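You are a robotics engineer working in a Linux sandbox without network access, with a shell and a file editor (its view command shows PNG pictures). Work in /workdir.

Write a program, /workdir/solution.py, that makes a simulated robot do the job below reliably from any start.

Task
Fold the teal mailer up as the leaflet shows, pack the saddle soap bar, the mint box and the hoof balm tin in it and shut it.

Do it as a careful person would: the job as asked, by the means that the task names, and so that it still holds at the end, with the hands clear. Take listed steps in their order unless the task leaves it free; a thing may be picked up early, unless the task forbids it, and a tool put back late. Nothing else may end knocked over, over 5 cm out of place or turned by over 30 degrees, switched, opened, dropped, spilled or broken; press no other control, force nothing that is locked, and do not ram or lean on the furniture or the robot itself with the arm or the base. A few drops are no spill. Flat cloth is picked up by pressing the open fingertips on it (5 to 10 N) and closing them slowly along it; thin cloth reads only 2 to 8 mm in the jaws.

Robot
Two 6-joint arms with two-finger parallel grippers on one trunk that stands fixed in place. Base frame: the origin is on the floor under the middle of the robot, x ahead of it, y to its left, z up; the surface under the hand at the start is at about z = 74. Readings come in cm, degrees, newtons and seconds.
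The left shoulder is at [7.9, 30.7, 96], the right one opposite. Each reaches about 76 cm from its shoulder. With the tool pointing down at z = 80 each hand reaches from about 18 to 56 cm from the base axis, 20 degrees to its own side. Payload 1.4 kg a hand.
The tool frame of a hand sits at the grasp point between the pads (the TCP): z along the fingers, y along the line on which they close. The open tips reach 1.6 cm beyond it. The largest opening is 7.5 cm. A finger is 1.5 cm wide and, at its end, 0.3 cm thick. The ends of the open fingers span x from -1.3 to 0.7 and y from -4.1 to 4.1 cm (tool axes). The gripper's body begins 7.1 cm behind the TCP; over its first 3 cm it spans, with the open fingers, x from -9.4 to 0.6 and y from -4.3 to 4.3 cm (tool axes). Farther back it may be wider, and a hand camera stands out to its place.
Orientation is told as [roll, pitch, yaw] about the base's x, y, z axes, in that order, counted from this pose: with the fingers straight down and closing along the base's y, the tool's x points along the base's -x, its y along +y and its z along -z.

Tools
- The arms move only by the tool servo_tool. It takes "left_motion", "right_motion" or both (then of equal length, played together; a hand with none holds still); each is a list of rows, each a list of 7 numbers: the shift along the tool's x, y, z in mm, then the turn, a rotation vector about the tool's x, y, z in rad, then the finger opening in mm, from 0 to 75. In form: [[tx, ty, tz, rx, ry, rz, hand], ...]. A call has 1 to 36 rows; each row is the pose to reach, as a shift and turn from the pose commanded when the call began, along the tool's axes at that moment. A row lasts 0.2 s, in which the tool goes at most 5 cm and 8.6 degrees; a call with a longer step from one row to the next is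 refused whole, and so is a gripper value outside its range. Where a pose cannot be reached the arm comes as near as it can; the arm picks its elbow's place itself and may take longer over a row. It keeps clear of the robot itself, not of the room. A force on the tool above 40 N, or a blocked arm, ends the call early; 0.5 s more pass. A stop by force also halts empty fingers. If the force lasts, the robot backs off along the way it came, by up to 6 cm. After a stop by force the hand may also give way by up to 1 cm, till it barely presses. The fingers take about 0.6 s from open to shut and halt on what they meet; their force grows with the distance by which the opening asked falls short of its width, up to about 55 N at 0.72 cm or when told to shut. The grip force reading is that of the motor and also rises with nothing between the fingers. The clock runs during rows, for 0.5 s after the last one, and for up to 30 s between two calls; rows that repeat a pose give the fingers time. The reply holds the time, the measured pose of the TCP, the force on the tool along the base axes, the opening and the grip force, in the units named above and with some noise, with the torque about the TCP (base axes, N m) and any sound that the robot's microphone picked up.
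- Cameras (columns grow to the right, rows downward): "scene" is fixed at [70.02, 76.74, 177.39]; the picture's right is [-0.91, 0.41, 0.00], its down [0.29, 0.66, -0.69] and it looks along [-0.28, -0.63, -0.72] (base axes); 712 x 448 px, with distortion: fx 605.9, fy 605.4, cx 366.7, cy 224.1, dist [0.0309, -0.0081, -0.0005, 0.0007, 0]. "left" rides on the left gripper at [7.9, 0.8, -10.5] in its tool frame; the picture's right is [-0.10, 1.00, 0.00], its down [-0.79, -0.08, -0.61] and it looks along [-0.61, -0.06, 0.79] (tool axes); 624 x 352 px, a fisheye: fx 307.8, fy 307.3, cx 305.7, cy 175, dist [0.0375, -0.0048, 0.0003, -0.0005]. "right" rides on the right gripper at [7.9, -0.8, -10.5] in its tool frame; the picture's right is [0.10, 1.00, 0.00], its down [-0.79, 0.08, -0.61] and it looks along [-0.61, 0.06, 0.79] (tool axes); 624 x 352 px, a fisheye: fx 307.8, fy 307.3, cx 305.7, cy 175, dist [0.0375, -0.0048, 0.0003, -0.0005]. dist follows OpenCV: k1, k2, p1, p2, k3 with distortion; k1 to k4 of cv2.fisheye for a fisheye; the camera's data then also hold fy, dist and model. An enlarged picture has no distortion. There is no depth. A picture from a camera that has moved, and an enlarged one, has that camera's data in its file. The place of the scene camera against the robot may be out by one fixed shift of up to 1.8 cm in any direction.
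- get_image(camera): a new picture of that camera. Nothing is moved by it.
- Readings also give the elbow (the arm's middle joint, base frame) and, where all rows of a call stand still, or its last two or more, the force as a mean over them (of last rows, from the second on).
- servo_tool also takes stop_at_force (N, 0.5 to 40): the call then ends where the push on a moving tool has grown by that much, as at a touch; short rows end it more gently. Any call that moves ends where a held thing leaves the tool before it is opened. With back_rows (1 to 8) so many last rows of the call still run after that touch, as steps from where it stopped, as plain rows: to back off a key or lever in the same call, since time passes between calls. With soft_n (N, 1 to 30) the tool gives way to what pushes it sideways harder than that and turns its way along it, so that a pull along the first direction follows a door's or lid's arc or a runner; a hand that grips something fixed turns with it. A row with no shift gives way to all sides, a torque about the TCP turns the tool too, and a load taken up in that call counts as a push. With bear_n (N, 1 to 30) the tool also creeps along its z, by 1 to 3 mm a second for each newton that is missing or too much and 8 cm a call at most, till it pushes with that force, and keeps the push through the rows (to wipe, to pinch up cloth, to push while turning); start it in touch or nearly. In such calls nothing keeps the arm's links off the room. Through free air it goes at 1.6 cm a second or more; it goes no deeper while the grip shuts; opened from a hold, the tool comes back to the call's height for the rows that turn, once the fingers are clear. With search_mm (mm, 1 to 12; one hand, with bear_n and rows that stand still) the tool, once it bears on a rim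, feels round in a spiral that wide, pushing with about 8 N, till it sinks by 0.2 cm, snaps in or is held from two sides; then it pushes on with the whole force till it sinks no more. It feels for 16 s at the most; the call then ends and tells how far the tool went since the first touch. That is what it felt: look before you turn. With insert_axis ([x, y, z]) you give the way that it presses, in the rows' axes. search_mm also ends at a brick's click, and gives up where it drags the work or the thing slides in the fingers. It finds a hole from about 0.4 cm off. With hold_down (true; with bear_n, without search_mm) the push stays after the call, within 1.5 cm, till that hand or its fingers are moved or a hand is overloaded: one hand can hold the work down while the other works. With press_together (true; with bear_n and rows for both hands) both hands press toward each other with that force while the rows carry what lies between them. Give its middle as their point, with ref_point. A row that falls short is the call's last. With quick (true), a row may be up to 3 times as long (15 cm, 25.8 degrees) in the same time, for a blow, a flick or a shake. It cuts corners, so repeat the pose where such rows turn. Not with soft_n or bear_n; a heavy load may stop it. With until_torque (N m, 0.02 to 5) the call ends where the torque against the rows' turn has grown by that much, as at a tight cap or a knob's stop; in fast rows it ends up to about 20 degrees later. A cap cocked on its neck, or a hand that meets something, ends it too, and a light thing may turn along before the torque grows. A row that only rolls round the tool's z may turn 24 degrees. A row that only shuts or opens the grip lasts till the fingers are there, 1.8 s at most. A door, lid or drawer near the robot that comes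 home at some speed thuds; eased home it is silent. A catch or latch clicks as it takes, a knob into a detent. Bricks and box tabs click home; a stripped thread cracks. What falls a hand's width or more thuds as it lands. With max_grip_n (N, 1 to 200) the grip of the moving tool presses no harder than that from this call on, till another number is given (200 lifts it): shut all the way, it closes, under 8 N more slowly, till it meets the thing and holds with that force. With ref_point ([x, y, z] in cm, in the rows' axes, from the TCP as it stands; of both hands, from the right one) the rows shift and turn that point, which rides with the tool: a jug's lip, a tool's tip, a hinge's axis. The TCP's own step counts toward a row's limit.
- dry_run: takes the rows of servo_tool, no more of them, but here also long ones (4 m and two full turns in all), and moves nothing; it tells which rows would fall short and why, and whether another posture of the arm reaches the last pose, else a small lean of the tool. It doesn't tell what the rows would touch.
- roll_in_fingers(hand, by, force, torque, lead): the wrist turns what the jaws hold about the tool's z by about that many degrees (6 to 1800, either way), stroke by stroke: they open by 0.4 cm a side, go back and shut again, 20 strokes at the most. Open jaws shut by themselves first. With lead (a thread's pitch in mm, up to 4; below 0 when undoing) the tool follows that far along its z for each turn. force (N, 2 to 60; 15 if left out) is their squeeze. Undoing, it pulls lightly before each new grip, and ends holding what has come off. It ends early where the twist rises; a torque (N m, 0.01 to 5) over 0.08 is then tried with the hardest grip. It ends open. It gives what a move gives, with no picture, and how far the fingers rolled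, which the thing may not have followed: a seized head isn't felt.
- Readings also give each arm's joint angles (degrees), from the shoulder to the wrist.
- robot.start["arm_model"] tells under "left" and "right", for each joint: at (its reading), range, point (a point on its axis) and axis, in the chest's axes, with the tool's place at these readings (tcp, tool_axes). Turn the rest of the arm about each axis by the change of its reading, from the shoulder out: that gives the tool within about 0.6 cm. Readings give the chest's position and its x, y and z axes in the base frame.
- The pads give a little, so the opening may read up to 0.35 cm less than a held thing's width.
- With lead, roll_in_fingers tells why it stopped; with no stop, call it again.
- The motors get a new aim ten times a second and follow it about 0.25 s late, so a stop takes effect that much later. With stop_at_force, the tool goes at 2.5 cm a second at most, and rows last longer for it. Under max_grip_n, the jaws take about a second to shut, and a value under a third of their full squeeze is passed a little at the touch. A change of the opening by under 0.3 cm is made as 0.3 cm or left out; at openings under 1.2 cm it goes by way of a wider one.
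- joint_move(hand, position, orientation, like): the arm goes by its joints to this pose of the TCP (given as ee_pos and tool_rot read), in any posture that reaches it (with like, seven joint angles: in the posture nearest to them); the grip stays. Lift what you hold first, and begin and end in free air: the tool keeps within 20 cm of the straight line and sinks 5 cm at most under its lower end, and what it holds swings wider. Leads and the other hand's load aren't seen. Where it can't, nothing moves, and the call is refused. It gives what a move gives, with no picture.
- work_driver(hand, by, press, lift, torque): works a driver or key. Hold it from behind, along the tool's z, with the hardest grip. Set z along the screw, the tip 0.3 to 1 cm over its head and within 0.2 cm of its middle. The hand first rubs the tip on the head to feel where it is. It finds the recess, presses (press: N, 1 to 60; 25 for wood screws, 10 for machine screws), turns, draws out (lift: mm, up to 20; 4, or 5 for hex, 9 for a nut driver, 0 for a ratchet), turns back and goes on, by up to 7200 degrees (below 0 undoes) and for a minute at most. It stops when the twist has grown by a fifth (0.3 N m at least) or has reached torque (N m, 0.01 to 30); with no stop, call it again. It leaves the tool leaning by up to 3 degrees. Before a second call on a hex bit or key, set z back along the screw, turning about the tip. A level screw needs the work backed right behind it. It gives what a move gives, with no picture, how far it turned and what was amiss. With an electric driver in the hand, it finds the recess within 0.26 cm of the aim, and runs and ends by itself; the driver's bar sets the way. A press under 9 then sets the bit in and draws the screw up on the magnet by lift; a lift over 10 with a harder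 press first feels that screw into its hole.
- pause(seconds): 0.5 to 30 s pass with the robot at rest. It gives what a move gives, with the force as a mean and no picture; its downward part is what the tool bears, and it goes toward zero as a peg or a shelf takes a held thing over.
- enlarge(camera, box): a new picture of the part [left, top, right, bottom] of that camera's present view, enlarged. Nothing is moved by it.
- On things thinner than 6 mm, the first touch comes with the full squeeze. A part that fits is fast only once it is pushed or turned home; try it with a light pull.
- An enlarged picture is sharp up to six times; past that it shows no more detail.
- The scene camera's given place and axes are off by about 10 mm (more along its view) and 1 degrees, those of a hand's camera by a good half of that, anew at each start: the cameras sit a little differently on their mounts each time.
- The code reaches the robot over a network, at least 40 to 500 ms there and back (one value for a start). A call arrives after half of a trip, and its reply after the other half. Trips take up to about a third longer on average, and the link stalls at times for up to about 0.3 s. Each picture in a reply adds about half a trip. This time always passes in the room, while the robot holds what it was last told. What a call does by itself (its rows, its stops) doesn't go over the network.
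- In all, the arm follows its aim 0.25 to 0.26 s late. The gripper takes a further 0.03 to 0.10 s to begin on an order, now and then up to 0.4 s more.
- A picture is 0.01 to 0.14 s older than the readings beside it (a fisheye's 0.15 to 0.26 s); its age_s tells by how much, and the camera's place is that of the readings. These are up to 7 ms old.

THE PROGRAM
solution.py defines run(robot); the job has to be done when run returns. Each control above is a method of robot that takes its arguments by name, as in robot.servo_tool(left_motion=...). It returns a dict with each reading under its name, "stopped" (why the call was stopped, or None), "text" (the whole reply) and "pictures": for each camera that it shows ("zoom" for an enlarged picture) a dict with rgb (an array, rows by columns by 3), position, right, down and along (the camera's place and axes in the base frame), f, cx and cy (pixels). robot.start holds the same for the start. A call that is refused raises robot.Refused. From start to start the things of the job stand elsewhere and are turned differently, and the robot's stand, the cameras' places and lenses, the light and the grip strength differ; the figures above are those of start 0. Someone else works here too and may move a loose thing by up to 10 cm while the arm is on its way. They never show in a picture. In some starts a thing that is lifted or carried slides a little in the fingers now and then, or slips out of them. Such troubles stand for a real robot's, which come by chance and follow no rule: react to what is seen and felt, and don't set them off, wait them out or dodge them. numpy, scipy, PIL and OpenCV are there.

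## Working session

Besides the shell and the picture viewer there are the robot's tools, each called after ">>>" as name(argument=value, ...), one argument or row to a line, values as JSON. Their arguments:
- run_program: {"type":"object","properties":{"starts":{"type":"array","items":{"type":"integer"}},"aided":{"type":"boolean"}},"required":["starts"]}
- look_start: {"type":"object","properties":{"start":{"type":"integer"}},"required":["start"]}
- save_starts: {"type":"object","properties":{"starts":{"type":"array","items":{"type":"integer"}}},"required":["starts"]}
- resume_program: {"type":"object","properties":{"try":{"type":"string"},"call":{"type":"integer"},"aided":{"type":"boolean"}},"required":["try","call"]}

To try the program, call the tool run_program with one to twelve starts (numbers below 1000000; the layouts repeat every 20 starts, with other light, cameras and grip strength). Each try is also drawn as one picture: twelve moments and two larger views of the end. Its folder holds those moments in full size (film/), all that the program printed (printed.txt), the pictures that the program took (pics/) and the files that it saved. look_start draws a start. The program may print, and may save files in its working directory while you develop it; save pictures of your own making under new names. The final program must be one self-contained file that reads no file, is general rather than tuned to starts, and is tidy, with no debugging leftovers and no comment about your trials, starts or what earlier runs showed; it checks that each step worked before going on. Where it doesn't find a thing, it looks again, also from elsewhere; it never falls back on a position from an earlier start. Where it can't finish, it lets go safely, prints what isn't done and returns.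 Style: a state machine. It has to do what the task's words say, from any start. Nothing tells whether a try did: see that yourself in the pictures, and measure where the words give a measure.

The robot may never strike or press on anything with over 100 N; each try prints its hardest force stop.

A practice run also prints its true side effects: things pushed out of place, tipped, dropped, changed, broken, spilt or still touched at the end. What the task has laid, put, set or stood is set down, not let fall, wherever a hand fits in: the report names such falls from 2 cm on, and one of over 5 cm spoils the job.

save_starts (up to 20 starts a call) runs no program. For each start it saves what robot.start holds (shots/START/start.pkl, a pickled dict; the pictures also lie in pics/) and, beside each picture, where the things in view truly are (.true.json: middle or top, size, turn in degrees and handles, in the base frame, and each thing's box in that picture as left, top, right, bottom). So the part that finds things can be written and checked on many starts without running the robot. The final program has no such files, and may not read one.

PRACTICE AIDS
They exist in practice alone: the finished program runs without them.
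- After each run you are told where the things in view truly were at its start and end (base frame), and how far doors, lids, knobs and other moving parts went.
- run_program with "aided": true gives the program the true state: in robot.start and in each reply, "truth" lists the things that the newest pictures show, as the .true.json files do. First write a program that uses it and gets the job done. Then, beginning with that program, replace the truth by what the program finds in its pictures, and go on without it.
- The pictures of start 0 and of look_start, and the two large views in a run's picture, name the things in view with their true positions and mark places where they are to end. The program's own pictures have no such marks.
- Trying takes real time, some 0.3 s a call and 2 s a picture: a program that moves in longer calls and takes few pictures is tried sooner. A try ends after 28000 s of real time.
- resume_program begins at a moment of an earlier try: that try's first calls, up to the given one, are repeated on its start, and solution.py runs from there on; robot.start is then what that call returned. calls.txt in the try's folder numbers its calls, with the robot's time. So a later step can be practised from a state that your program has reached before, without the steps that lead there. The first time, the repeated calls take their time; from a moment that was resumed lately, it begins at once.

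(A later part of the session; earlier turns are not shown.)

View /workdir/view/a.png

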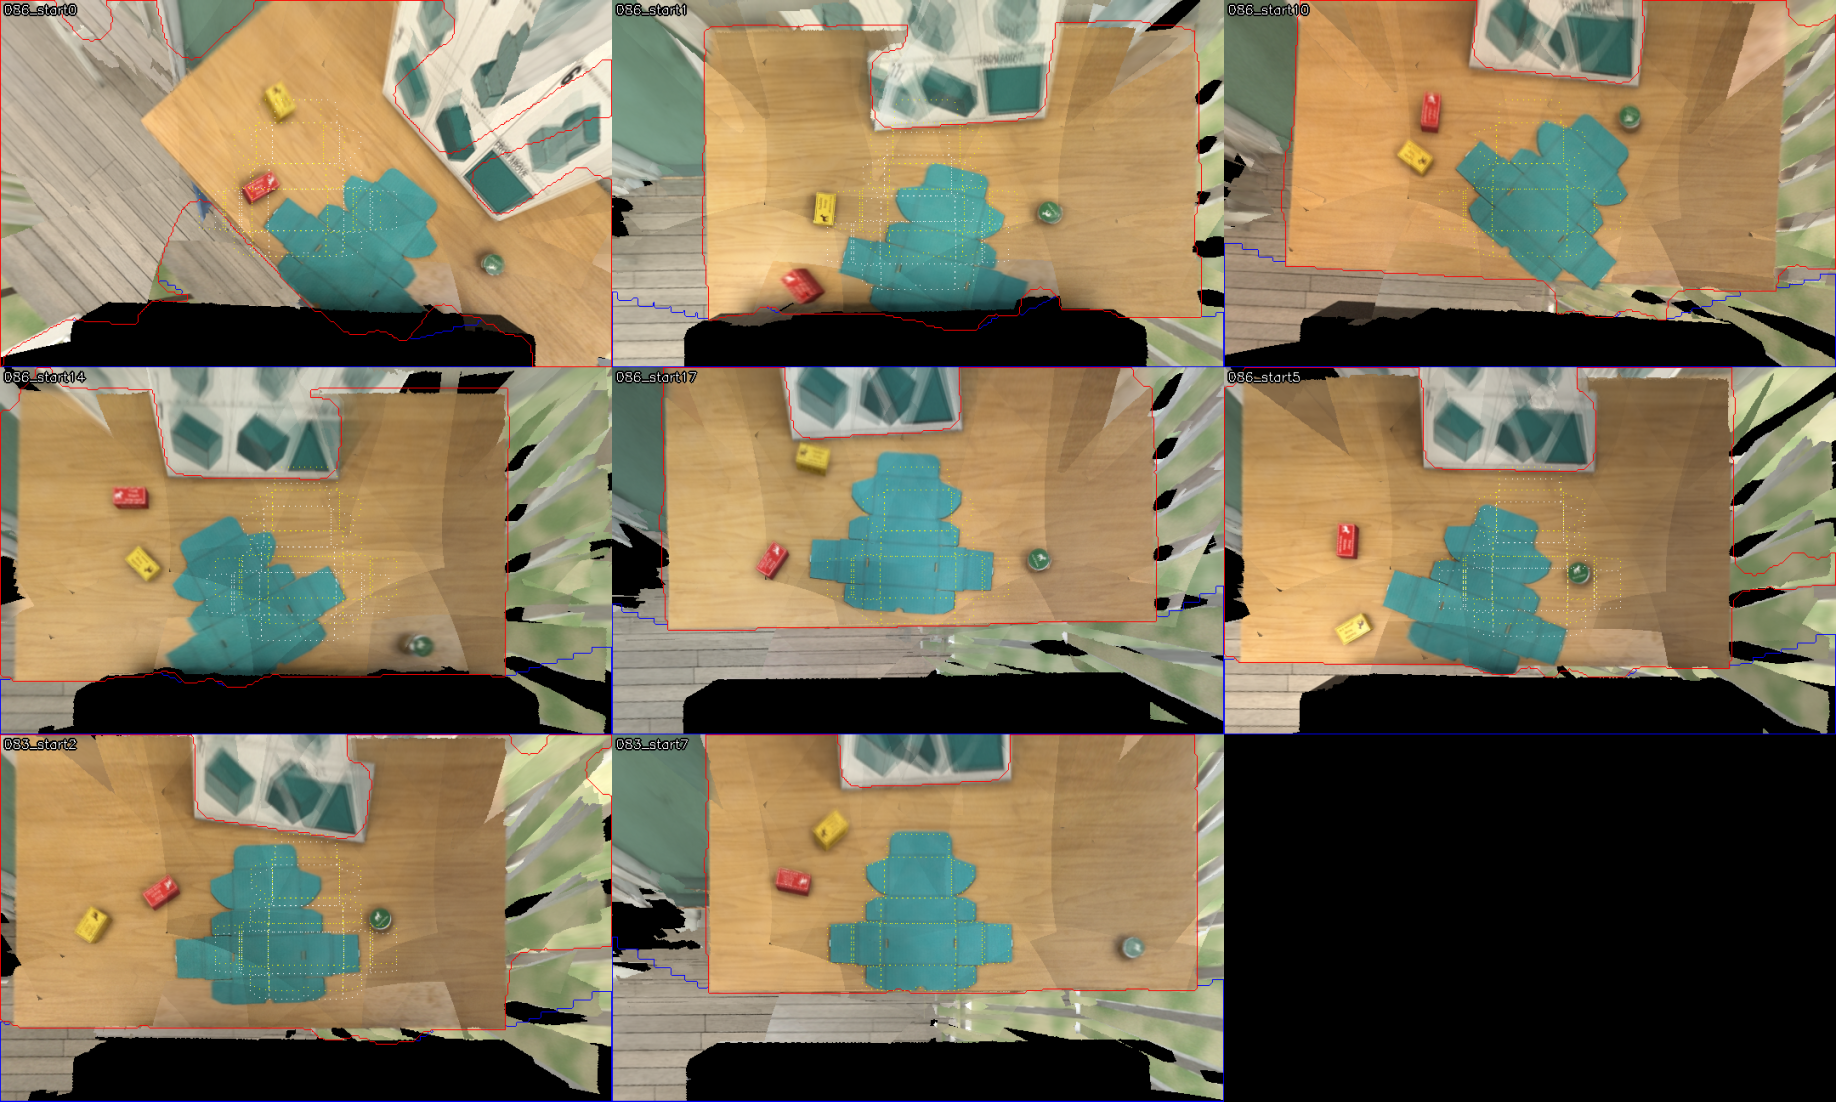

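```bash
cd /workdir; wc -l src/*.py; cat src/a_base.py
```

```text
  178 src/a_base.py
  496 src/b_model.py
  159 src/c_rig.py
  444 src/d_moves.py
  126 src/e_items.py
  479 src/f_job.py
 1882 total
"""Folds the teal mailer, packs the soap, the mint box and the tin in it and shuts it.

Lengths are in cm, angles in degrees, forces in N. The mailer's frame has its origin on the table
under the middle of the base, X to the right, Y toward the lid and Z up.
"""
import re
from collections import Counter, namedtuple

import cv2
import numpy as np
from scipy.optimize import least_squares
from scipy.spatial import KDTree
from scipy.spatial.transform import Rotation

TABLE = 74.0
HANDS = ('left', 'right')
SIDE = {'left': -1, 'right': 1}
OTHER = {'left': 'right', 'right': 'left'}
EX, EY, EZ = np.eye(3)


class Setback(Exception):
    """A step did not work out; it may be tried again after a new look."""


# ---------------------------------------------------------------- geometry

def vec(*values):
    return np.array(values, float)


def unit(v):
    return np.asarray(v, float) / (np.linalg.norm(v, axis=-1, keepdims=True) + 1e-12)


def sind(angle):
    return np.sin(np.radians(angle))


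def cosd(angle):
    return np.cos(np.radians(angle))


def wrap(angle, period=360):
    return (angle + period / 2) % period - period / 2


def rotvec(v):
    return Rotation.from_rotvec(v, degrees=True).as_matrix()


def logrot(R):
    return Rotation.from_matrix(R).as_rotvec(degrees=True)


def rot(axis, angle):
    return rotvec(np.multiply.outer(angle, axis))


DOWN = np.diag([-1.0, 1.0, -1.0])


def tool(yaw=0.0, lean=(0.0, 0.0)):
    """Attitude in the mailer's frame. At yaw 0 the camera is at the front and the fingers close
    along X; lean tells by how many degrees the tips then point toward X and Y."""
    return rotvec([lean[1], -lean[0], 0]) @ rot(EZ, yaw + 90) @ DOWN


# ---------------------------------------------------------------- arms

JOINT_LOW = vec(-148, -88, 2, -88, 2, -118)
JOINT_HIGH = vec(173, 118, 175, 88, 178, 118)
STIFFNESS = np.radians(vec(80, 80, 80, 10, 10, 10))     # N m per degree
DEAD_BAND = vec(0.38, 1.15, 0.87, 0.85, 0.9, 0.9)       # by so much friction holds a joint back
DROOP = vec(0, 0.1, 0.14, 0.1, 0, 0)
BACKLASH = vec(0.2, 0.12, 0.06, 0.1, 0.1, 0.08)
UPPER_ARM, FOREARM, WRIST_LINK, HAND_LINK = 26.4, vec(24.5, 0, 6), 7.4, vec(4.4, 0, 16.63)
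LINK_MASSES = vec(1.3, 1.0, 0.45, 0.4, 0.6)
FLANGE = np.array([[0, 0, 1.0], [0, 1, 0], [-1, 0, 0]])
TIP = vec(0, 0, 1.6)
HULL = np.array([(x, y, z, 0.3) for x in (-9.4, 0.6) for y in (-4.3, 4.3) for z in (-7.1, -10.1)]
                + [(7.9, 0, -10.5, 2.9), (-4.4, 0, -13, 3.1), (-4.4, 0, -16.6, 3.5)])      # balls: x, y, z, radius

Chain = namedtuple('Chain', 'tcp R origins axes')


def arm_base(side):
    return vec(6, -30 * side, 96)


def forward(side, q):
    """The tool's pose and each joint's origin and axis for angles q (..., 6)."""
    q1, q2, q3, q4, q5, q6 = np.moveaxis(np.asarray(q, float), -1, 0)
    R1 = rot(EZ, side * q1)
    R3 = R1 @ rot(EY, q2 + q3 - 90)
    R4 = R3 @ rot(EY, q4)
    R5 = R4 @ rot(EZ, -side * (q5 - 90))
    R = R5 @ rot(EX, side * q6) @ FLANGE
    shoulder = arm_base(side) + 2 * R1[..., 0]
    elbow = shoulder + UPPER_ARM * (R1 @ rot(EY, q2))[..., 2]
    knuckle = elbow + R3 @ FOREARM
    wrist = knuckle + WRIST_LINK * R4[..., 0]
    origins = [shoulder - 2 * R1[..., 0], shoulder, elbow, knuckle, wrist, wrist]
    axes = [side * R1[..., 2], R1[..., 1], R1[..., 1], R1[..., 1], -side * R4[..., 2], side * R5[..., 0]]
    return Chain(wrist + R @ HAND_LINK, R, np.stack(origins, -2), np.stack(axes, -2))


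def inverse(side, tcp, R):
    """Joint angles for a pose of the tool, and their least distance from a limit (below 0: out of reach)."""
    wrist = tcp - R @ HAND_LINK - arm_base(side)
    swing = np.degrees(np.arctan2(wrist[1], wrist[0]))
    pitch, yaw, roll = Rotation.from_matrix(rot(EZ, -swing) @ R @ FLANGE.T).as_euler('YZX', degrees=True)
    out = np.hypot(*wrist[:2]) - 2 - WRIST_LINK * cosd(pitch)
    up = wrist[2] + WRIST_LINK * sind(pitch)
    span, fore = np.hypot(out, up), np.linalg.norm(FOREARM)

    def corner(a, b, c):
        return np.degrees(np.arccos(np.clip((a * a + b * b - c * c) / (2 * a * b), -1, 1)))

    q2 = 90 - np.degrees(np.arctan2(up, out)) - corner(UPPER_ARM, span, fore)
    q3 = 180 - corner(UPPER_ARM, fore, span) + np.degrees(np.arctan2(FOREARM[2], FOREARM[0]))
    q = vec(side * swing, q2, q3, pitch - q2 - q3 + 90, 90 - side * yaw, side * roll)
    return q, min((q - JOINT_LOW).min(), (JOINT_HIGH - q).min(), 4 * (UPPER_ARM + fore - span - 0.5))


def trunk_clearance(side, q, gap):
    """How far the hand, its camera and its wrist keep from the platform and the arms' columns."""
    chain = forward(side, q)
    hull = np.vstack([HULL, [(0, y * (gap / 2 + 0.3), 1.6, 0.3) for y in (-1, 1)]])
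    balls = np.vstack([chain.tcp + hull[:, :3] @ chain.R.T, chain.origins[4] - 5.8 * side * chain.axes[4]])
    platform = np.linalg.norm(np.maximum(np.abs(balls - vec(0, 0, 80)) - vec(17.3, 43, 5), 0), axis=1)
    beside = np.hypot(balls[:, 0] - 6, np.abs(balls[:, 1]) - 30) - 6.5
    column = np.hypot(np.maximum(beside, 0), np.maximum(balls[:, 2] - 98, 0))
    return (np.minimum(platform, column) - np.r_[hull[:, 3], 3.7]).min()


def joint_torques(chain, point, force):
    """N m at each joint for a force at a point."""
    return (chain.axes * np.cross(point - chain.origins, force)).sum(-1) / 100


def weight_torques(chain):
    _, shoulder, elbow, knuckle, wrist, _ = chain.origins
    centres = [(shoulder + elbow) / 2, (elbow + knuckle) / 2, knuckle, wrist, wrist + 8 * chain.R[:, 2]]
    return sum(joint_torques(chain, centre, -9.81 * mass * EZ) * (np.arange(6) <= last)
               for centre, mass, last in zip(centres, LINK_MASSES, (1, 2, 2, 3, 5)))


class Arm:
    """What lies between an arm's readings and its true pose: joint offsets, sag and the camera's seat."""

    PRIOR = np.r_[np.zeros(6), 0, 0.1, 0.3, 0.3, 0.3, 0, np.zeros(6)]
    SPREAD = np.r_[1, 1, 1.5, 3, 3, 3, 1e-3, 0.15, 0.3, 0.5, 0.5, 1e-3, 0.4, 0.4, 0.4, 0.7, 0.7, 0.7]

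    def __init__(self, hand, start):
        self.side = SIDE[hand]
        self.errors = self.PRIOR.copy()
        chain, picture = forward(self.side, read_joints(start, hand)), start['pictures'][hand]
        self.seat = chain.R.T @ (picture['position'] - chain.tcp), chain.R.T @ picture_axes(picture)

    def deviation(self, q, lead):
        sag = self.errors[6:12] * weight_torques(forward(self.side, q))
        return self.errors[:6] + sag - BACKLASH * lead / DEAD_BAND

    def camera(self, q_true):
        chain = forward(self.side, q_true)
        position, axes = self.seat[0] + self.errors[12:15], self.seat[1] @ rotvec(self.errors[15:])
        return chain.tcp + chain.R @ position, chain.R @ axes


def read_joints(reply, hand):
    return np.array(reply[hand + '_joint angles'], float)[[0, 1, 3, 4, 5, 6]]


def picture_axes(picture):
    return Rotation.from_matrix(np.stack([picture[k] for k in ('right', 'down', 'along')], 1)).as_matrix()
```

```bash
cd /workdir; cat src/b_model.py
```

```text
# ---------------------------------------------------------------- the mailer

CARD = 0.27
HALF_WIDTH, HALF_DEPTH, HEIGHT = 9.33, 5.15, 6.3
EAR_HINGE, EAR_END = 8.99, 13.58
WING_HINGE, WING_END = 8.21, 13.5
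FRONT_END, LID_HINGE, TUCK_HINGE, TUCK_END = 11.39, 11.44, 21.48, 27.12
TOP_HINGE, INNER_HINGE, INNER_END = 15.63, 16.3, 22.23
LID_LENGTH = TUCK_HINGE - LID_HINGE

Panel = namedtuple('Panel', 'parent pivot axis outline')


def mailer_panels():
    """The blank's panels, parents first, with their outlines as they lie flat."""
    panels = {}

    def add(name, parent, pivot, axis, outline):
        panels[name] = Panel(parent, vec(*pivot, CARD / 2), vec(*axis, 0), np.array(outline, float))

    def both(half):
        return half + [(-x, y) for x, y in half[::-1]]

    add('base', None, (0, 0), (1, 0), both([(HALF_WIDTH, -HALF_DEPTH), (HALF_WIDTH, HALF_DEPTH)]))
    add('front', 'base', (0, -HALF_DEPTH), (-1, 0),
        both([(0.3, -10.34), (0.8, -10.6), (1.12, -FRONT_END), (EAR_HINGE, -FRONT_END), (EAR_HINGE, -HALF_DEPTH)]))
    add('back', 'base', (0, HALF_DEPTH), (1, 0), both([(EAR_HINGE, HALF_DEPTH), (EAR_HINGE, LID_HINGE)]))
    add('lid', 'back', (0, LID_HINGE), (1, 0), both([(WING_HINGE, LID_HINGE), (WING_HINGE, TUCK_HINGE)]))
    add('tuck', 'lid', (0, TUCK_HINGE), (1, 0),
        both([(7.68, TUCK_HINGE), (7.68, 24.9), (7.52, 25.75), (7.0, 26.52), (6.28, 26.98), (5.5, TUCK_END)]))
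    ear = [(EAR_HINGE, 5.5), (13.2, 5.5), (EAR_END, 5.88), (EAR_END, 9.62), (11.15, 11.04), (EAR_HINGE, 11.18)]
    flaps = [
        ('front ear', 'front', EAR_HINGE, [(x, -y) for x, y in ear[::-1]]),
        ('back ear', 'back', EAR_HINGE, ear),
        ('wing', 'lid', WING_HINGE, [(WING_HINGE, 11.78), (9.43, 12.02), (10.68, 12.72), (11.78, 13.7),
                                     (12.8, 14.95), (WING_END, 16), (WING_END, 18.8), (WING_HINGE, 20.78)]),
        ('outer', 'base', HALF_WIDTH, [(HALF_WIDTH, -HALF_DEPTH), (9.8, -5.28), (TOP_HINGE, -5.28),
                                       (TOP_HINGE, 5.28), (9.8, 5.28), (HALF_WIDTH, HALF_DEPTH)]),
        ('top', '{} outer', TOP_HINGE, [(TOP_HINGE, -4.86), (INNER_HINGE, -4.83),
                                        (INNER_HINGE, 4.83), (TOP_HINGE, 4.86)]),
        ('inner', '{} top', INNER_HINGE, [(INNER_HINGE, -4.83), (INNER_END, -4.5),
                                          (INNER_END, 4.5), (INNER_HINGE, 4.83)])]
    for hand, side in SIDE.items():
        for name, parent, hinge, outline in flaps:
            add(f'{hand} {name}', parent.format(hand), (side * hinge, 0), (0, -side),
                [(side * x, y) for x, y in outline[::side]])
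    return panels


PANELS = mailer_panels()
NAMES = list(PANELS)
PLACE, CREASES = ['x', 'y', 'yaw'], NAMES[1:]
CHART_SCALE, CHART_HALF = 40, 30


def panel_chart():
    """A raster of the flat blank that holds each panel's number, and -1 beside the card."""
    chart = np.full((2 * CHART_HALF * CHART_SCALE,) * 2, -1, np.int16)
    for number, panel in reversed(list(enumerate(PANELS.values()))):
        cv2.fillPoly(chart, [np.round((panel.outline + CHART_HALF) * CHART_SCALE).astype(np.int32)], number)
    return chart


CHART = panel_chart()


def panel_at(points):
    cell = np.clip((points[..., :2] + CHART_HALF) * CHART_SCALE + 0.5, 0, len(CHART) - 1).astype(int)
    return CHART[cell[..., 1], cell[..., 0]]


def rim_samples(step=0.45):
    """Points on both faces along all panels' rims: panel number, place on the flat blank, direction."""
    rows = []
    for number, panel in enumerate(PANELS.values()):
        for a, b in zip(panel.outline, np.roll(panel.outline, -1, 0)):
            count = int(np.linalg.norm(b - a) / step)
            rows += [(number, *(a + (b - a) * (i + 0.5) / count), z, *unit(b - a), 0)
                     for i in range(count) for z in (0, CARD)]
    rows = np.array(rows)
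    rows = rows[(np.abs(rows[:, 1]) < INNER_END - 0.1) | (np.abs(rows[:, 2]) > 1.3)]      # the tabs are white
    return rows[:, 0].astype(int), rows[:, 1:4], rows[:, 4:]


RIM_PANEL, RIM_POINT, RIM_DIRECTION = rim_samples()


class Mailer:
    """The mailer's place on the table (x, y, yaw) and the angle of each crease."""

    def __init__(self, values):
        self.values = {**dict.fromkeys(CREASES, 0.0), **values}
        self.R, self.origin = rot(EZ, self['yaw']), vec(self['x'], self['y'], TABLE)
        frames = {'base': (self.R, self.origin)}
        for name, fold in zip(CREASES, rotvec([PANELS[name].axis * self[name] for name in CREASES])):
            (R, t), pivot = frames[PANELS[name].parent], PANELS[name].pivot
            frames[name] = R @ fold, t + R @ (pivot - fold @ pivot)
        self.turns, self.shifts = (np.array(part) for part in zip(*frames.values()))

    def __getitem__(self, key):
        return self.values[key]

    def but(self, changes):
        return Mailer({**self.values, **changes})

    def toward(self, goal, part=1.0):
        """The mailer as it is folded, so far on its way to the goal's place."""
        return self.but({key: self[key] + part * wrap(goal[key] - self[key]) for key in PLACE})

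    def near(self, other, distance, angle):
        return np.linalg.norm(self.origin - other.origin) < distance and abs(wrap(self['yaw'] - other['yaw'])) < angle

    def world(self, point):
        return self.origin + np.asarray(point, float) @ self.R.T

    def local(self, point):
        return (point - self.origin) @ self.R

    def place(self, numbers, points):
        """Where points of the flat blank, each on its panel, now are in the room."""
        return np.einsum('...ij,...j->...i', self.turns[numbers], points) + self.shifts[numbers]

    def cast(self, eye, rays, memory=None):
        """For each ray: the distance to the card, and whether it meets a teal face there and not a cut edge.
        memory keeps each panel's last result for the same rays."""
        memory = {} if memory is None else memory
        distance, teal = np.full(len(rays), np.inf), np.zeros(len(rays), bool)
        for number, (turn, shift) in enumerate(zip(self.turns, self.shifts)):
            key = turn.tobytes() + shift.tobytes()
            if memory.get(number, [None])[0] != key:
                memory[number] = key, *meet_panel(number, (eye - shift) @ turn, rays @ turn)
            _, index, reach, face = memory[number]
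            nearer = reach < distance[index]
            distance[index[nearer]], teal[index[nearer]] = reach[nearer], face[nearer]
        return distance, teal


def meet_panel(number, eye, rays):
    """The rays, in the flat blank's frame, that meet this panel: their numbers, distances, and which meet its face."""
    faces = (vec(0, CARD)[:, None] - eye[2]) / (rays[:, 2] + 1e-9)
    near, far = faces.min(0), faces.max(0)
    first, second = (panel_at(eye[:2] + rays[:, :2] * reach[:, None]) for reach in (near, far))
    index = np.flatnonzero(((first == number) | (second == number)) & (near > 0))
    return index, np.where(first == number, near, far)[index], first[index] >= 0


# ---------------------------------------------------------------- pictures

class View:
    """A hand camera's picture with the camera's pose and the joint readings that go with it."""

    def __init__(self, hand, picture, q, lead, pose):
        self.hand, self.q, self.lead = hand, q, lead
        self.eye, self.axes = pose
        self.focal, self.centre = vec(picture['f'], picture['fy']), vec(picture['cx'], picture['cy'])
        self.lens = np.r_[np.asarray(picture['dist'])[::-1], 1]
        self.rgb = np.asarray(picture['rgb'])
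        colour = self.rgb.astype(np.float32)
        red, green, blue = np.moveaxis(colour, -1, 0)
        bright = colour.mean(-1)
        self.teal = ((green + blue) / 2 - red) / (bright + 20)
        smooth = cv2.blur(colour, (3, 3))
        grey = (np.ptp(smooth, axis=-1) < 0.2 * bright + 8) & (smooth @ vec(-0.5, 1, -0.5) < 0.07 * bright + 4) & (bright < 130)
        robot = cv2.morphologyEx(grey.astype(np.uint8), cv2.MORPH_OPEN, np.ones((5, 5), np.uint8))
        self.hidden = cv2.dilate(robot, np.ones((7, 7), np.uint8)).astype(np.float32)

    def wood(self):
        """Where the picture shows the table's top, which is what most of its warm parts show."""
        colour = cv2.blur(self.rgb.astype(np.float32), (3, 3))
        warmth = (colour[..., 0] - colour[..., 2]) / (colour.mean(-1) + 20)
        return (warmth > 0.55 * np.percentile(warmth[self.hidden < 0.5], 75)).astype(np.float32)

    def project(self, points, pose=None):
        eye, axes = pose or (self.eye, self.axes)
        p = (points - eye) @ axes
        off = np.linalg.norm(p[..., :2], axis=-1, keepdims=True) + 1e-9
        angle = np.minimum(np.arctan2(off, p[..., 2:]), 1.6)
        return self.centre + self.focal * p[..., :2] / off * angle * np.polyval(self.lens, angle ** 2)

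    def rays(self, pixels):
        p = (pixels - self.centre) / self.focal
        off = angle = np.linalg.norm(p, axis=-1, keepdims=True) + 1e-9
        for _ in range(5):
            angle = off / np.polyval(self.lens, np.minimum(angle, 1.6) ** 2)
        return np.concatenate([p / off * np.sin(angle), np.cos(angle)], -1) @ self.axes.T


def sample(image, pixels, outside=np.nan):
    pixels = np.ascontiguousarray(pixels, np.float32)
    return cv2.remap(image, pixels, None, cv2.INTER_LINEAR, borderMode=cv2.BORDER_CONSTANT, borderValue=outside)


Edges = namedtuple('Edges', 'index target normal offset found')


def match_edges(view, mailer, reach, chosen=None):
    """Where the teal ends in the picture, within reach pixels of each rim point that should show it."""
    index = np.arange(len(RIM_PANEL)) if chosen is None else np.flatnonzero(chosen)
    points = mailer.place(RIM_PANEL[index], RIM_POINT[index])
    pixels = view.project(points)
    along = view.project(mailer.place(RIM_PANEL[index], RIM_POINT[index] + 0.1 * RIM_DIRECTION[index])) - pixels
    normal = unit(along)[:, ::-1] * [1, -1]
    sides = np.concatenate([pixels - 0.7 * normal, pixels + 0.7 * normal])
    distance, teal = (part.reshape(2, -1) for part in mailer.cast(view.eye, view.rays(sides)))
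    keep = (teal[0] != teal[1]) & (distance.min(0) > np.linalg.norm(points - view.eye, axis=1) - 0.6)
    keep &= (sample(view.hidden, pixels[None], 1)[0] < 0.5) & (np.linalg.norm(along, axis=1) > 0.2)
    index, pixels, normal = index[keep], pixels[keep], (normal * np.where(teal[:1].T, 1, -1))[keep]
    if not len(index):
        return Edges(index, pixels, normal, np.zeros(0), np.zeros(0, bool))
    steps = np.arange(-reach - 2.5, reach + 2.6, 0.5)
    profile = np.nan_to_num(sample(view.teal, pixels[:, None] + normal[:, None] * steps[:, None]))
    drop = profile[:, :-4] - profile[:, 4:]
    score = np.where(profile[:, :-10] > 0.2, drop[:, 3:-3], 0) * (1 - 0.3 * np.abs(steps[5:-5]) / reach)
    best, row = score.argmax(1), np.arange(len(index))
    before, peak, after = (drop[row, best + k] for k in (2, 3, 4))
    offset = steps[5:-5][best] + 0.25 * np.clip((before - after) / np.minimum(before - 2 * peak + after, -1e-6), -2, 2)
    return Edges(index, pixels + normal * offset[:, None], normal, offset, score[row, best] > 0.1)


def edge_errors(view, mailer, edges, pose=None):
    pixels = view.project(mailer.place(RIM_PANEL[edges.index], RIM_POINT[edges.index]), pose)
    return ((pixels - edges.target) * edges.normal).sum(1)[edges.found]


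def robust_step(errors, x, spread, scale):
    """Two reweighted Gauss-Newton steps on errors(x), with x held near 0 by its spread; also x's information."""
    for _ in range(2):
        error = errors(x)
        jacobian = np.stack([(errors(x + step) - error) / 0.01 for step in 0.01 * np.eye(len(x))], 1)
        weighted = jacobian.T / (1 + (error / scale) ** 2) / (4 * scale) ** 2
        information = weighted @ jacobian
        x = x - np.linalg.solve(information + np.diag(spread ** -2.0), weighted @ error + x / spread ** 2)
    return x, information


def nudged(pose, x):
    return pose[0] + x[:3], rotvec(x[3:]) @ pose[1]


def fit_camera(view, mailer):
    """Moves the view's camera till the mailer fits its picture; gives the count of edge points that agree."""
    start, x = (view.eye, view.axes), np.zeros(6)
    for reach in (36, 28, 20, 14, 9, 5, 3, 2):
        edges = match_edges(view, mailer, reach)
        x, view.information = robust_step(lambda y: edge_errors(view, mailer, edges, nudged(start, y)),
                                          x, vec(2, 2, 2, 5, 5, 5), max(reach / 4, 0.6))
        view.eye, view.axes = nudged(start, x)
    agree = (np.abs(edge_errors(view, mailer, edges)) < 1.2).sum()
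    return agree if agree > 0.7 * len(edges.index) else 0


MAP_STEP = 0.5
MAP_X, MAP_Y = np.arange(0, 90, MAP_STEP), np.arange(-75, 75, MAP_STEP)
MAP_POINTS = np.stack([*np.meshgrid(MAP_X, MAP_Y), np.full((len(MAP_Y), len(MAP_X)), TABLE)], -1)
POSE_NOISE = np.diag(vec(0.05, 0.05, 0.05, 0.12, 0.12, 0.12) ** 2)


def search_blank(views):
    """The flat blank's rough place, by sliding its shape over the pictures as laid on the table."""
    evidence = 0
    for view in views:
        pixels = view.project(MAP_POINTS)
        evidence = evidence + np.clip(5 * sample(view.teal, pixels, 0), -1, 1) * (sample(view.hidden, pixels, 1) < 0.5)
    evidence = np.pad(evidence.astype(np.float32), 60)
    grid = np.stack([*np.meshgrid(*[np.arange(-60, 61) * MAP_STEP] * 2), np.zeros((121, 121))], -1)
    results = []
    for yaw in range(-180, 180, 4):
        shape = (panel_at(grid @ rot(EZ, yaw)) >= 0).astype(np.float32)
        scores = cv2.matchTemplate(evidence, 2 * shape - cv2.dilate(shape, np.ones((13, 13))), cv2.TM_CCORR)
        _, score, _, (column, row) = cv2.minMaxLoc(scores)
        results.append((score / shape.sum(), MAP_X[column], MAP_Y[row], yaw))
    score, x, y, yaw = max(results)
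    return Mailer({'x': x, 'y': y, 'yaw': yaw}) if score > 0.3 else None


def calibrate(arms, sessions):
    """Fits both arms' errors to sessions of (blank, views whose cameras were fitted to that blank). Gives the
    blanks' true places and each view's misfit; the views' cameras are moved along with their blank."""
    seen = [(number, view, blank.local(view.eye), blank.R.T @ view.axes,
             np.linalg.cholesky(np.linalg.inv(np.linalg.inv(view.information + 1e-3 * np.eye(6)) + POSE_NOISE)).T)
            for number, (blank, views) in enumerate(sessions) for view in views]
    count = 2 * len(Arm.PRIOR)

    def misfits(x):
        for arm, errors in zip(arms.values(), x[:count].reshape(2, -1)):
            arm.errors = Arm.PRIOR + errors * Arm.SPREAD
        rows = []
        for number, view, eye, axes, weight in seen:
            *origin, yaw = x[count:].reshape(-1, 3)[number]
            R, arm = rot(EZ, yaw), arms[view.hand]
            view.eye, view.axes = vec(*origin, TABLE) + R @ eye, R @ axes
            eye, axes = arm.camera(view.q + arm.deviation(view.q, view.lead))
            rows.append(weight @ np.r_[eye - view.eye, logrot(axes @ view.axes.T)])
        return np.array(rows)

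    first = np.r_[np.ravel([(arm.errors - Arm.PRIOR) / Arm.SPREAD for arm in arms.values()]),
                  [blank[key] for blank, _ in sessions for key in PLACE]]
    x = least_squares(lambda y: np.r_[misfits(y).ravel(), y[:count]], first, method='lm', ftol=1e-4).x
    misfit = np.sqrt((misfits(x) ** 2).mean(1))
    return [blank.but(dict(zip(PLACE, place))) for (blank, _), place in zip(sessions, x[count:].reshape(-1, 3))], misfit


class Evidence:
    """Rays through a picture, each weighted by how well a teal face would explain its pixels."""

    def __init__(self, view, centre):
        typical = np.percentile(np.r_[view.teal[view.teal > 0.25], 0.5], 70)
        teal = np.clip(view.teal / typical, 0, 1)
        smooth, free = cv2.GaussianBlur(teal, (0, 0), 2.5), view.hidden < 0.5
        grid = np.zeros_like(free)
        grid[3::6, 3::6] = True
        rim = (np.abs(teal - smooth) > 0.12) & (smooth > 0.15) & (np.indices(teal.shape).sum(0) % 3 == 0)
        weight = 36 * grid * np.clip(4 * teal - 2.2, -1, 0.7) + 15 * rim * (teal - smooth)
        rows, columns = np.nonzero((grid | rim) & free)
        rays = view.rays(np.c_[columns, rows])
        near = np.linalg.norm(np.cross(centre - view.eye, rays), axis=1) < 27
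        self.eye, self.rays, self.weight, self.memory = view.eye, rays[near], weight[rows, columns][near], {}

    def score(self, mailer):
        return self.weight[mailer.cast(self.eye, self.rays, self.memory)[1]].sum()


RANGES = {'front': (0, 120), 'back': (0, 120), 'lid': (-70, 95), 'tuck': (-20, 120), 'ear': (-70, 130),
          'wing': (-40, 130), 'outer': (0, 92), 'top': (0, 100), 'inner': (0, 110)}
SIDE_STATES = [(0, 0, 0), (15, 0, 5), (45, 5, 10), (45, 20, 60), (60, 40, 80), (75, 60, 100), (90, 84, 96)]


def alternatives(mailer, name):
    """Other ways in which this crease, and those that go with it, may stand."""
    *hand, kind = name.split()
    angles = np.arange(*RANGES[kind], 5.0)
    changes = [{name: angle} for angle in angles]
    if kind == 'back':
        changes += [{'back': angle, 'lid': mailer['lid'] + share * (mailer['back'] - angle)}
                    for angle in angles for share in (1, 1.5) if abs(mailer['back'] - angle) < 25]
    if kind == 'lid':
        changes += [{'lid': angle, 'tuck': 180 - angle} for angle in np.arange(60, 92, 2.5)]
    if kind == 'outer':
        changes += [dict(zip(side_creases(*hand), state)) for state in SIDE_STATES]
    return changes


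def side_creases(hand):
    return [f'{hand} {part}' for part in ('outer', 'top', 'inner', 'front ear', 'back ear')]


def fit_edges(views, mailer, creases, reach):
    """Fits the mailer, and a little each camera, to the edges in the pictures; also gives the share that agree."""
    keys, edges = PLACE + creases, [match_edges(view, mailer, reach) for view in views]
    spread = np.r_[2, 2, 5, np.full(len(creases), 6), np.tile(vec(0.1, 0.1, 0.1, 0.25, 0.25, 0.25), len(views))]

    def moved(x):
        return mailer.but({key: mailer[key] + change for key, change in zip(keys, x)})

    def errors(x):
        shape, nudges = moved(x), x[len(keys):].reshape(-1, 6)
        return np.concatenate([edge_errors(view, shape, found, nudged((view.eye, view.axes), nudge))
                               for view, found, nudge in zip(views, edges, nudges)])

    x = robust_step(errors, np.zeros(len(spread)), spread, max(reach / 5, 0.6))[0]
    return moved(x), (np.abs(errors(x)) < 1.5).sum() / max(sum(len(found.index) for found in edges), 150)


def own_edges(view, mailer, name):
    """A judge of how well one panel's rim meets those edges in the picture that no other panel explains."""
    own = RIM_PANEL == NAMES.index(name)
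    others = match_edges(view, mailer, 3, ~own)
    taken = KDTree(others.target[others.found])

    def judge(other):
        edges = match_edges(view, other, 4, own)
        return (taken.query(edges.target[edges.found])[0] > 4).sum() - (~edges.found).sum()

    return judge


def estimate(views, expected, creases):
    """The mailer as the pictures show it, and the share of its edges that they bear out.
    The other creases, and those that can't be seen, stay as expected."""
    evidence = [Evidence(view, expected.world(vec(0, 4, 4))) for view in views]

    def best(mailer, changes, judges=()):
        def merit(other):
            surprise = np.minimum([abs(other[name] - expected[name]) for name in creases], 30).sum()
            sunk = np.maximum(TABLE - 0.4 - other.place(RIM_PANEL[::20], RIM_POINT[::20])[:, 2], 0).sum()
            return (sum(part.score(other) for part in evidence) + 20 * sum(judge(other) for judge in judges)
                    - 5 * surprise - 100 * sunk)

        return max([mailer] + [mailer.but(change) for change in changes], key=merit)

    mailer = expected
    for sizes, reaches in (((4, 2, 1, 0.5), (10, 7, 5)), ((0.5,), (6, 5, 4, 3)), ((), (4, 3, 2))):
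        for size in sizes:
            before = None
            while mailer is not before:
                before, mailer = mailer, best(mailer, [{key: mailer[key] + sign * size * (3 if key == 'yaw' else 1)}
                                                       for key in PLACE for sign in (-1, 1)])
        for name in creases:
            judges = [own_edges(view, mailer, name) for view in views if not sizes]
            mailer = best(mailer, alternatives(mailer, name), judges)
        for reach in reaches:
            mailer, agreement = fit_edges(views, mailer, creases, reach)
    return mailer, agreement


# ---------------------------------------------------------------- the table and the things on it

def on_map(layer, points):
    cells = np.round((points[..., :2] - MAP_POINTS[0, 0, :2]) / MAP_STEP).astype(int)
    return layer[np.clip(cells[..., 1], 0, len(MAP_Y) - 1), np.clip(cells[..., 0], 0, len(MAP_X) - 1)]


def depth_inside(region):
    """Each map cell's distance from the region's rim, above 0 inside."""
    inside, outside = (cv2.distanceTransform(part.astype(np.uint8), cv2.DIST_L2, 5) for part in (region, ~region))
    return MAP_STEP * (inside - outside)


class Ground:
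    """Maps of how far each place lies inside the table top, and before whatever stands behind the free top."""

    def __init__(self, views, blank):
        top = panel_at(blank.local(MAP_POINTS)) >= 0
        for view in views:
            top |= sample(view.wood(), view.project(MAP_POINTS), 0) > 0.5
        top = depth_inside(depth_inside(depth_inside(top) > 0.9) > -5.5) > 4.5
        parts = cv2.connectedComponents(top.astype(np.uint8))[1]
        top = parts == on_map(parts, blank.origin)
        behind = np.any([on_map(top, share * MAP_POINTS) for share in np.arange(0.5, 1, 0.05)], 0)
        self.table, self.room = depth_inside(top), depth_inside(top | ~behind)


Item = namedtuple('Item', 'name length width height colour slot')
Spot = namedtuple('Spot', 'centre heading fit')
ITEMS = [Item('saddle soap bar', 7.2, 4.4, 1.8, 'yellow', -4.0),
         Item('mint box', 7.6, 4.0, 1.7, 'red', 1.4),
         Item('hoof balm tin', 5.0, 5.0, 1.8, 'green', 5.0)]


def tint(view, item):
    """How much each pixel speaks for this thing (1) or against it (-1); card and fingers may hide it."""
    red, green, blue = np.moveaxis(np.log(cv2.GaussianBlur(view.rgb.astype(np.float32), (0, 0), 0.7) + 4), -1, 0)
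    reddish, yellowish = red - green, green - blue
    card = (view.teal > 0.3) & (blue - red > 0.65 * (green - red))
    shown = {'yellow': (yellowish - 2 * reddish > 0.28) & (reddish > -0.08) & (yellowish > 0.55),
             'red': (reddish - yellowish > 0.1) & (reddish > 0.3),
             'green': (reddish + yellowish < 0.24) & ~card & (view.hidden < 0.5)}[item.colour]
    shown = cv2.morphologyEx(shown.astype(np.uint8), cv2.MORPH_CLOSE, np.ones((5, 5), np.uint8))
    return np.select([shown > 0, view.hidden > 0.5, card], [1, 0, -0.2], -1).astype(np.float32)


def beside_item(item, places, points):
    """How far points (level, n, 2) lie outside the thing, seen from above, for each of its places (x, y, heading)."""
    x, y = np.moveaxis(points[:, None] - places[:, None, :2], -1, 0)
    if item.length == item.width:
        return np.hypot(x[0], y[0]) - item.width / 2        # a tin's wall mirrors the table: only its top counts
    cos, sin = cosd(places[:, 2:]), sind(places[:, 2:])
    return np.maximum(np.abs(cos * x + sin * y) - item.length / 2, np.abs(cos * y - sin * x) - item.width / 2).min(0)


def fit_item(item, view, image, guess):
    """Fits the thing's outline to the pixels round guess, a point on its top."""
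    distance = np.linalg.norm(guess - view.eye)
    offsets = np.linspace(-8, 8, 80) * view.focal[0] / distance
    pixels = view.project(guess) + np.stack(np.meshgrid(offsets, offsets), -1)
    rays, depths = view.rays(pixels.reshape(-1, 2)), guess[2] - view.eye[2] - np.linspace(0, item.height, 4)
    points = (view.eye + depths[:, None, None] * rays / np.minimum(rays[:, 2:], -0.05))[..., :2]
    near = np.linalg.norm(points[0] - guess[:2], axis=1) < 8
    points, votes = points[:, near], sample(image, pixels, 0).ravel()[near]

    def best(places):
        return places[(np.clip(0.5 - beside_item(item, places, points) / 0.25, 0, 1) @ votes).argmax()]

    around = np.stack(np.meshgrid(*[vec(0, -1, 1)] * 3), -1).reshape(-1, 3)
    place = best(np.array([vec(*guess[:2], heading) + 1.2 * step for heading in range(0, 180, 15) for step in around[::3]]))
    for size in (0.8, 0.4, 0.4, 0.2, 0.2, 0.1, 0.1, 0.05):
        place = best(place + around * size * vec(1, 1, 15))
    beside = beside_item(item, place[None], points)[0]
    inside, ring = votes[beside < 0], votes[(beside > 0.6) & (beside < 2)]
    fit = inside.sum() / (len(inside) + 1) - 1.5 * (ring > 0.5).sum() / ((np.abs(ring) > 0.1).sum() + 1) - distance / 300
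    return Spot(vec(*place[:2], guess[2] - item.height), place[2], fit)


def find_item(item, views, allowed, floor=0.0):
    """Where the thing lies, among the points that allowed() lets pass, by the view that shows it best; or None."""
    top, spots = MAP_POINTS + (floor + item.height) * EZ, []
    for view in views:
        image = tint(view, item)
        disc = cv2.blur((sample(image, view.project(top), 0) > 0.5).astype(np.float32), (7, 7))
        promise = (disc - 2 * cv2.blur(disc, (25, 25))) * allowed(top)
        for _ in range(3):
            if promise.max() > 0.1:
                guess = top.reshape(-1, 3)[promise.argmax()]
                spots.append(fit_item(item, view, image, guess))
                promise[np.linalg.norm(top - guess, axis=-1) < 6] = 0
    return max((spot for spot in spots if spot.fit > 0.25 and allowed(spot.centre)), key=lambda spot: spot.fit, default=None)
```

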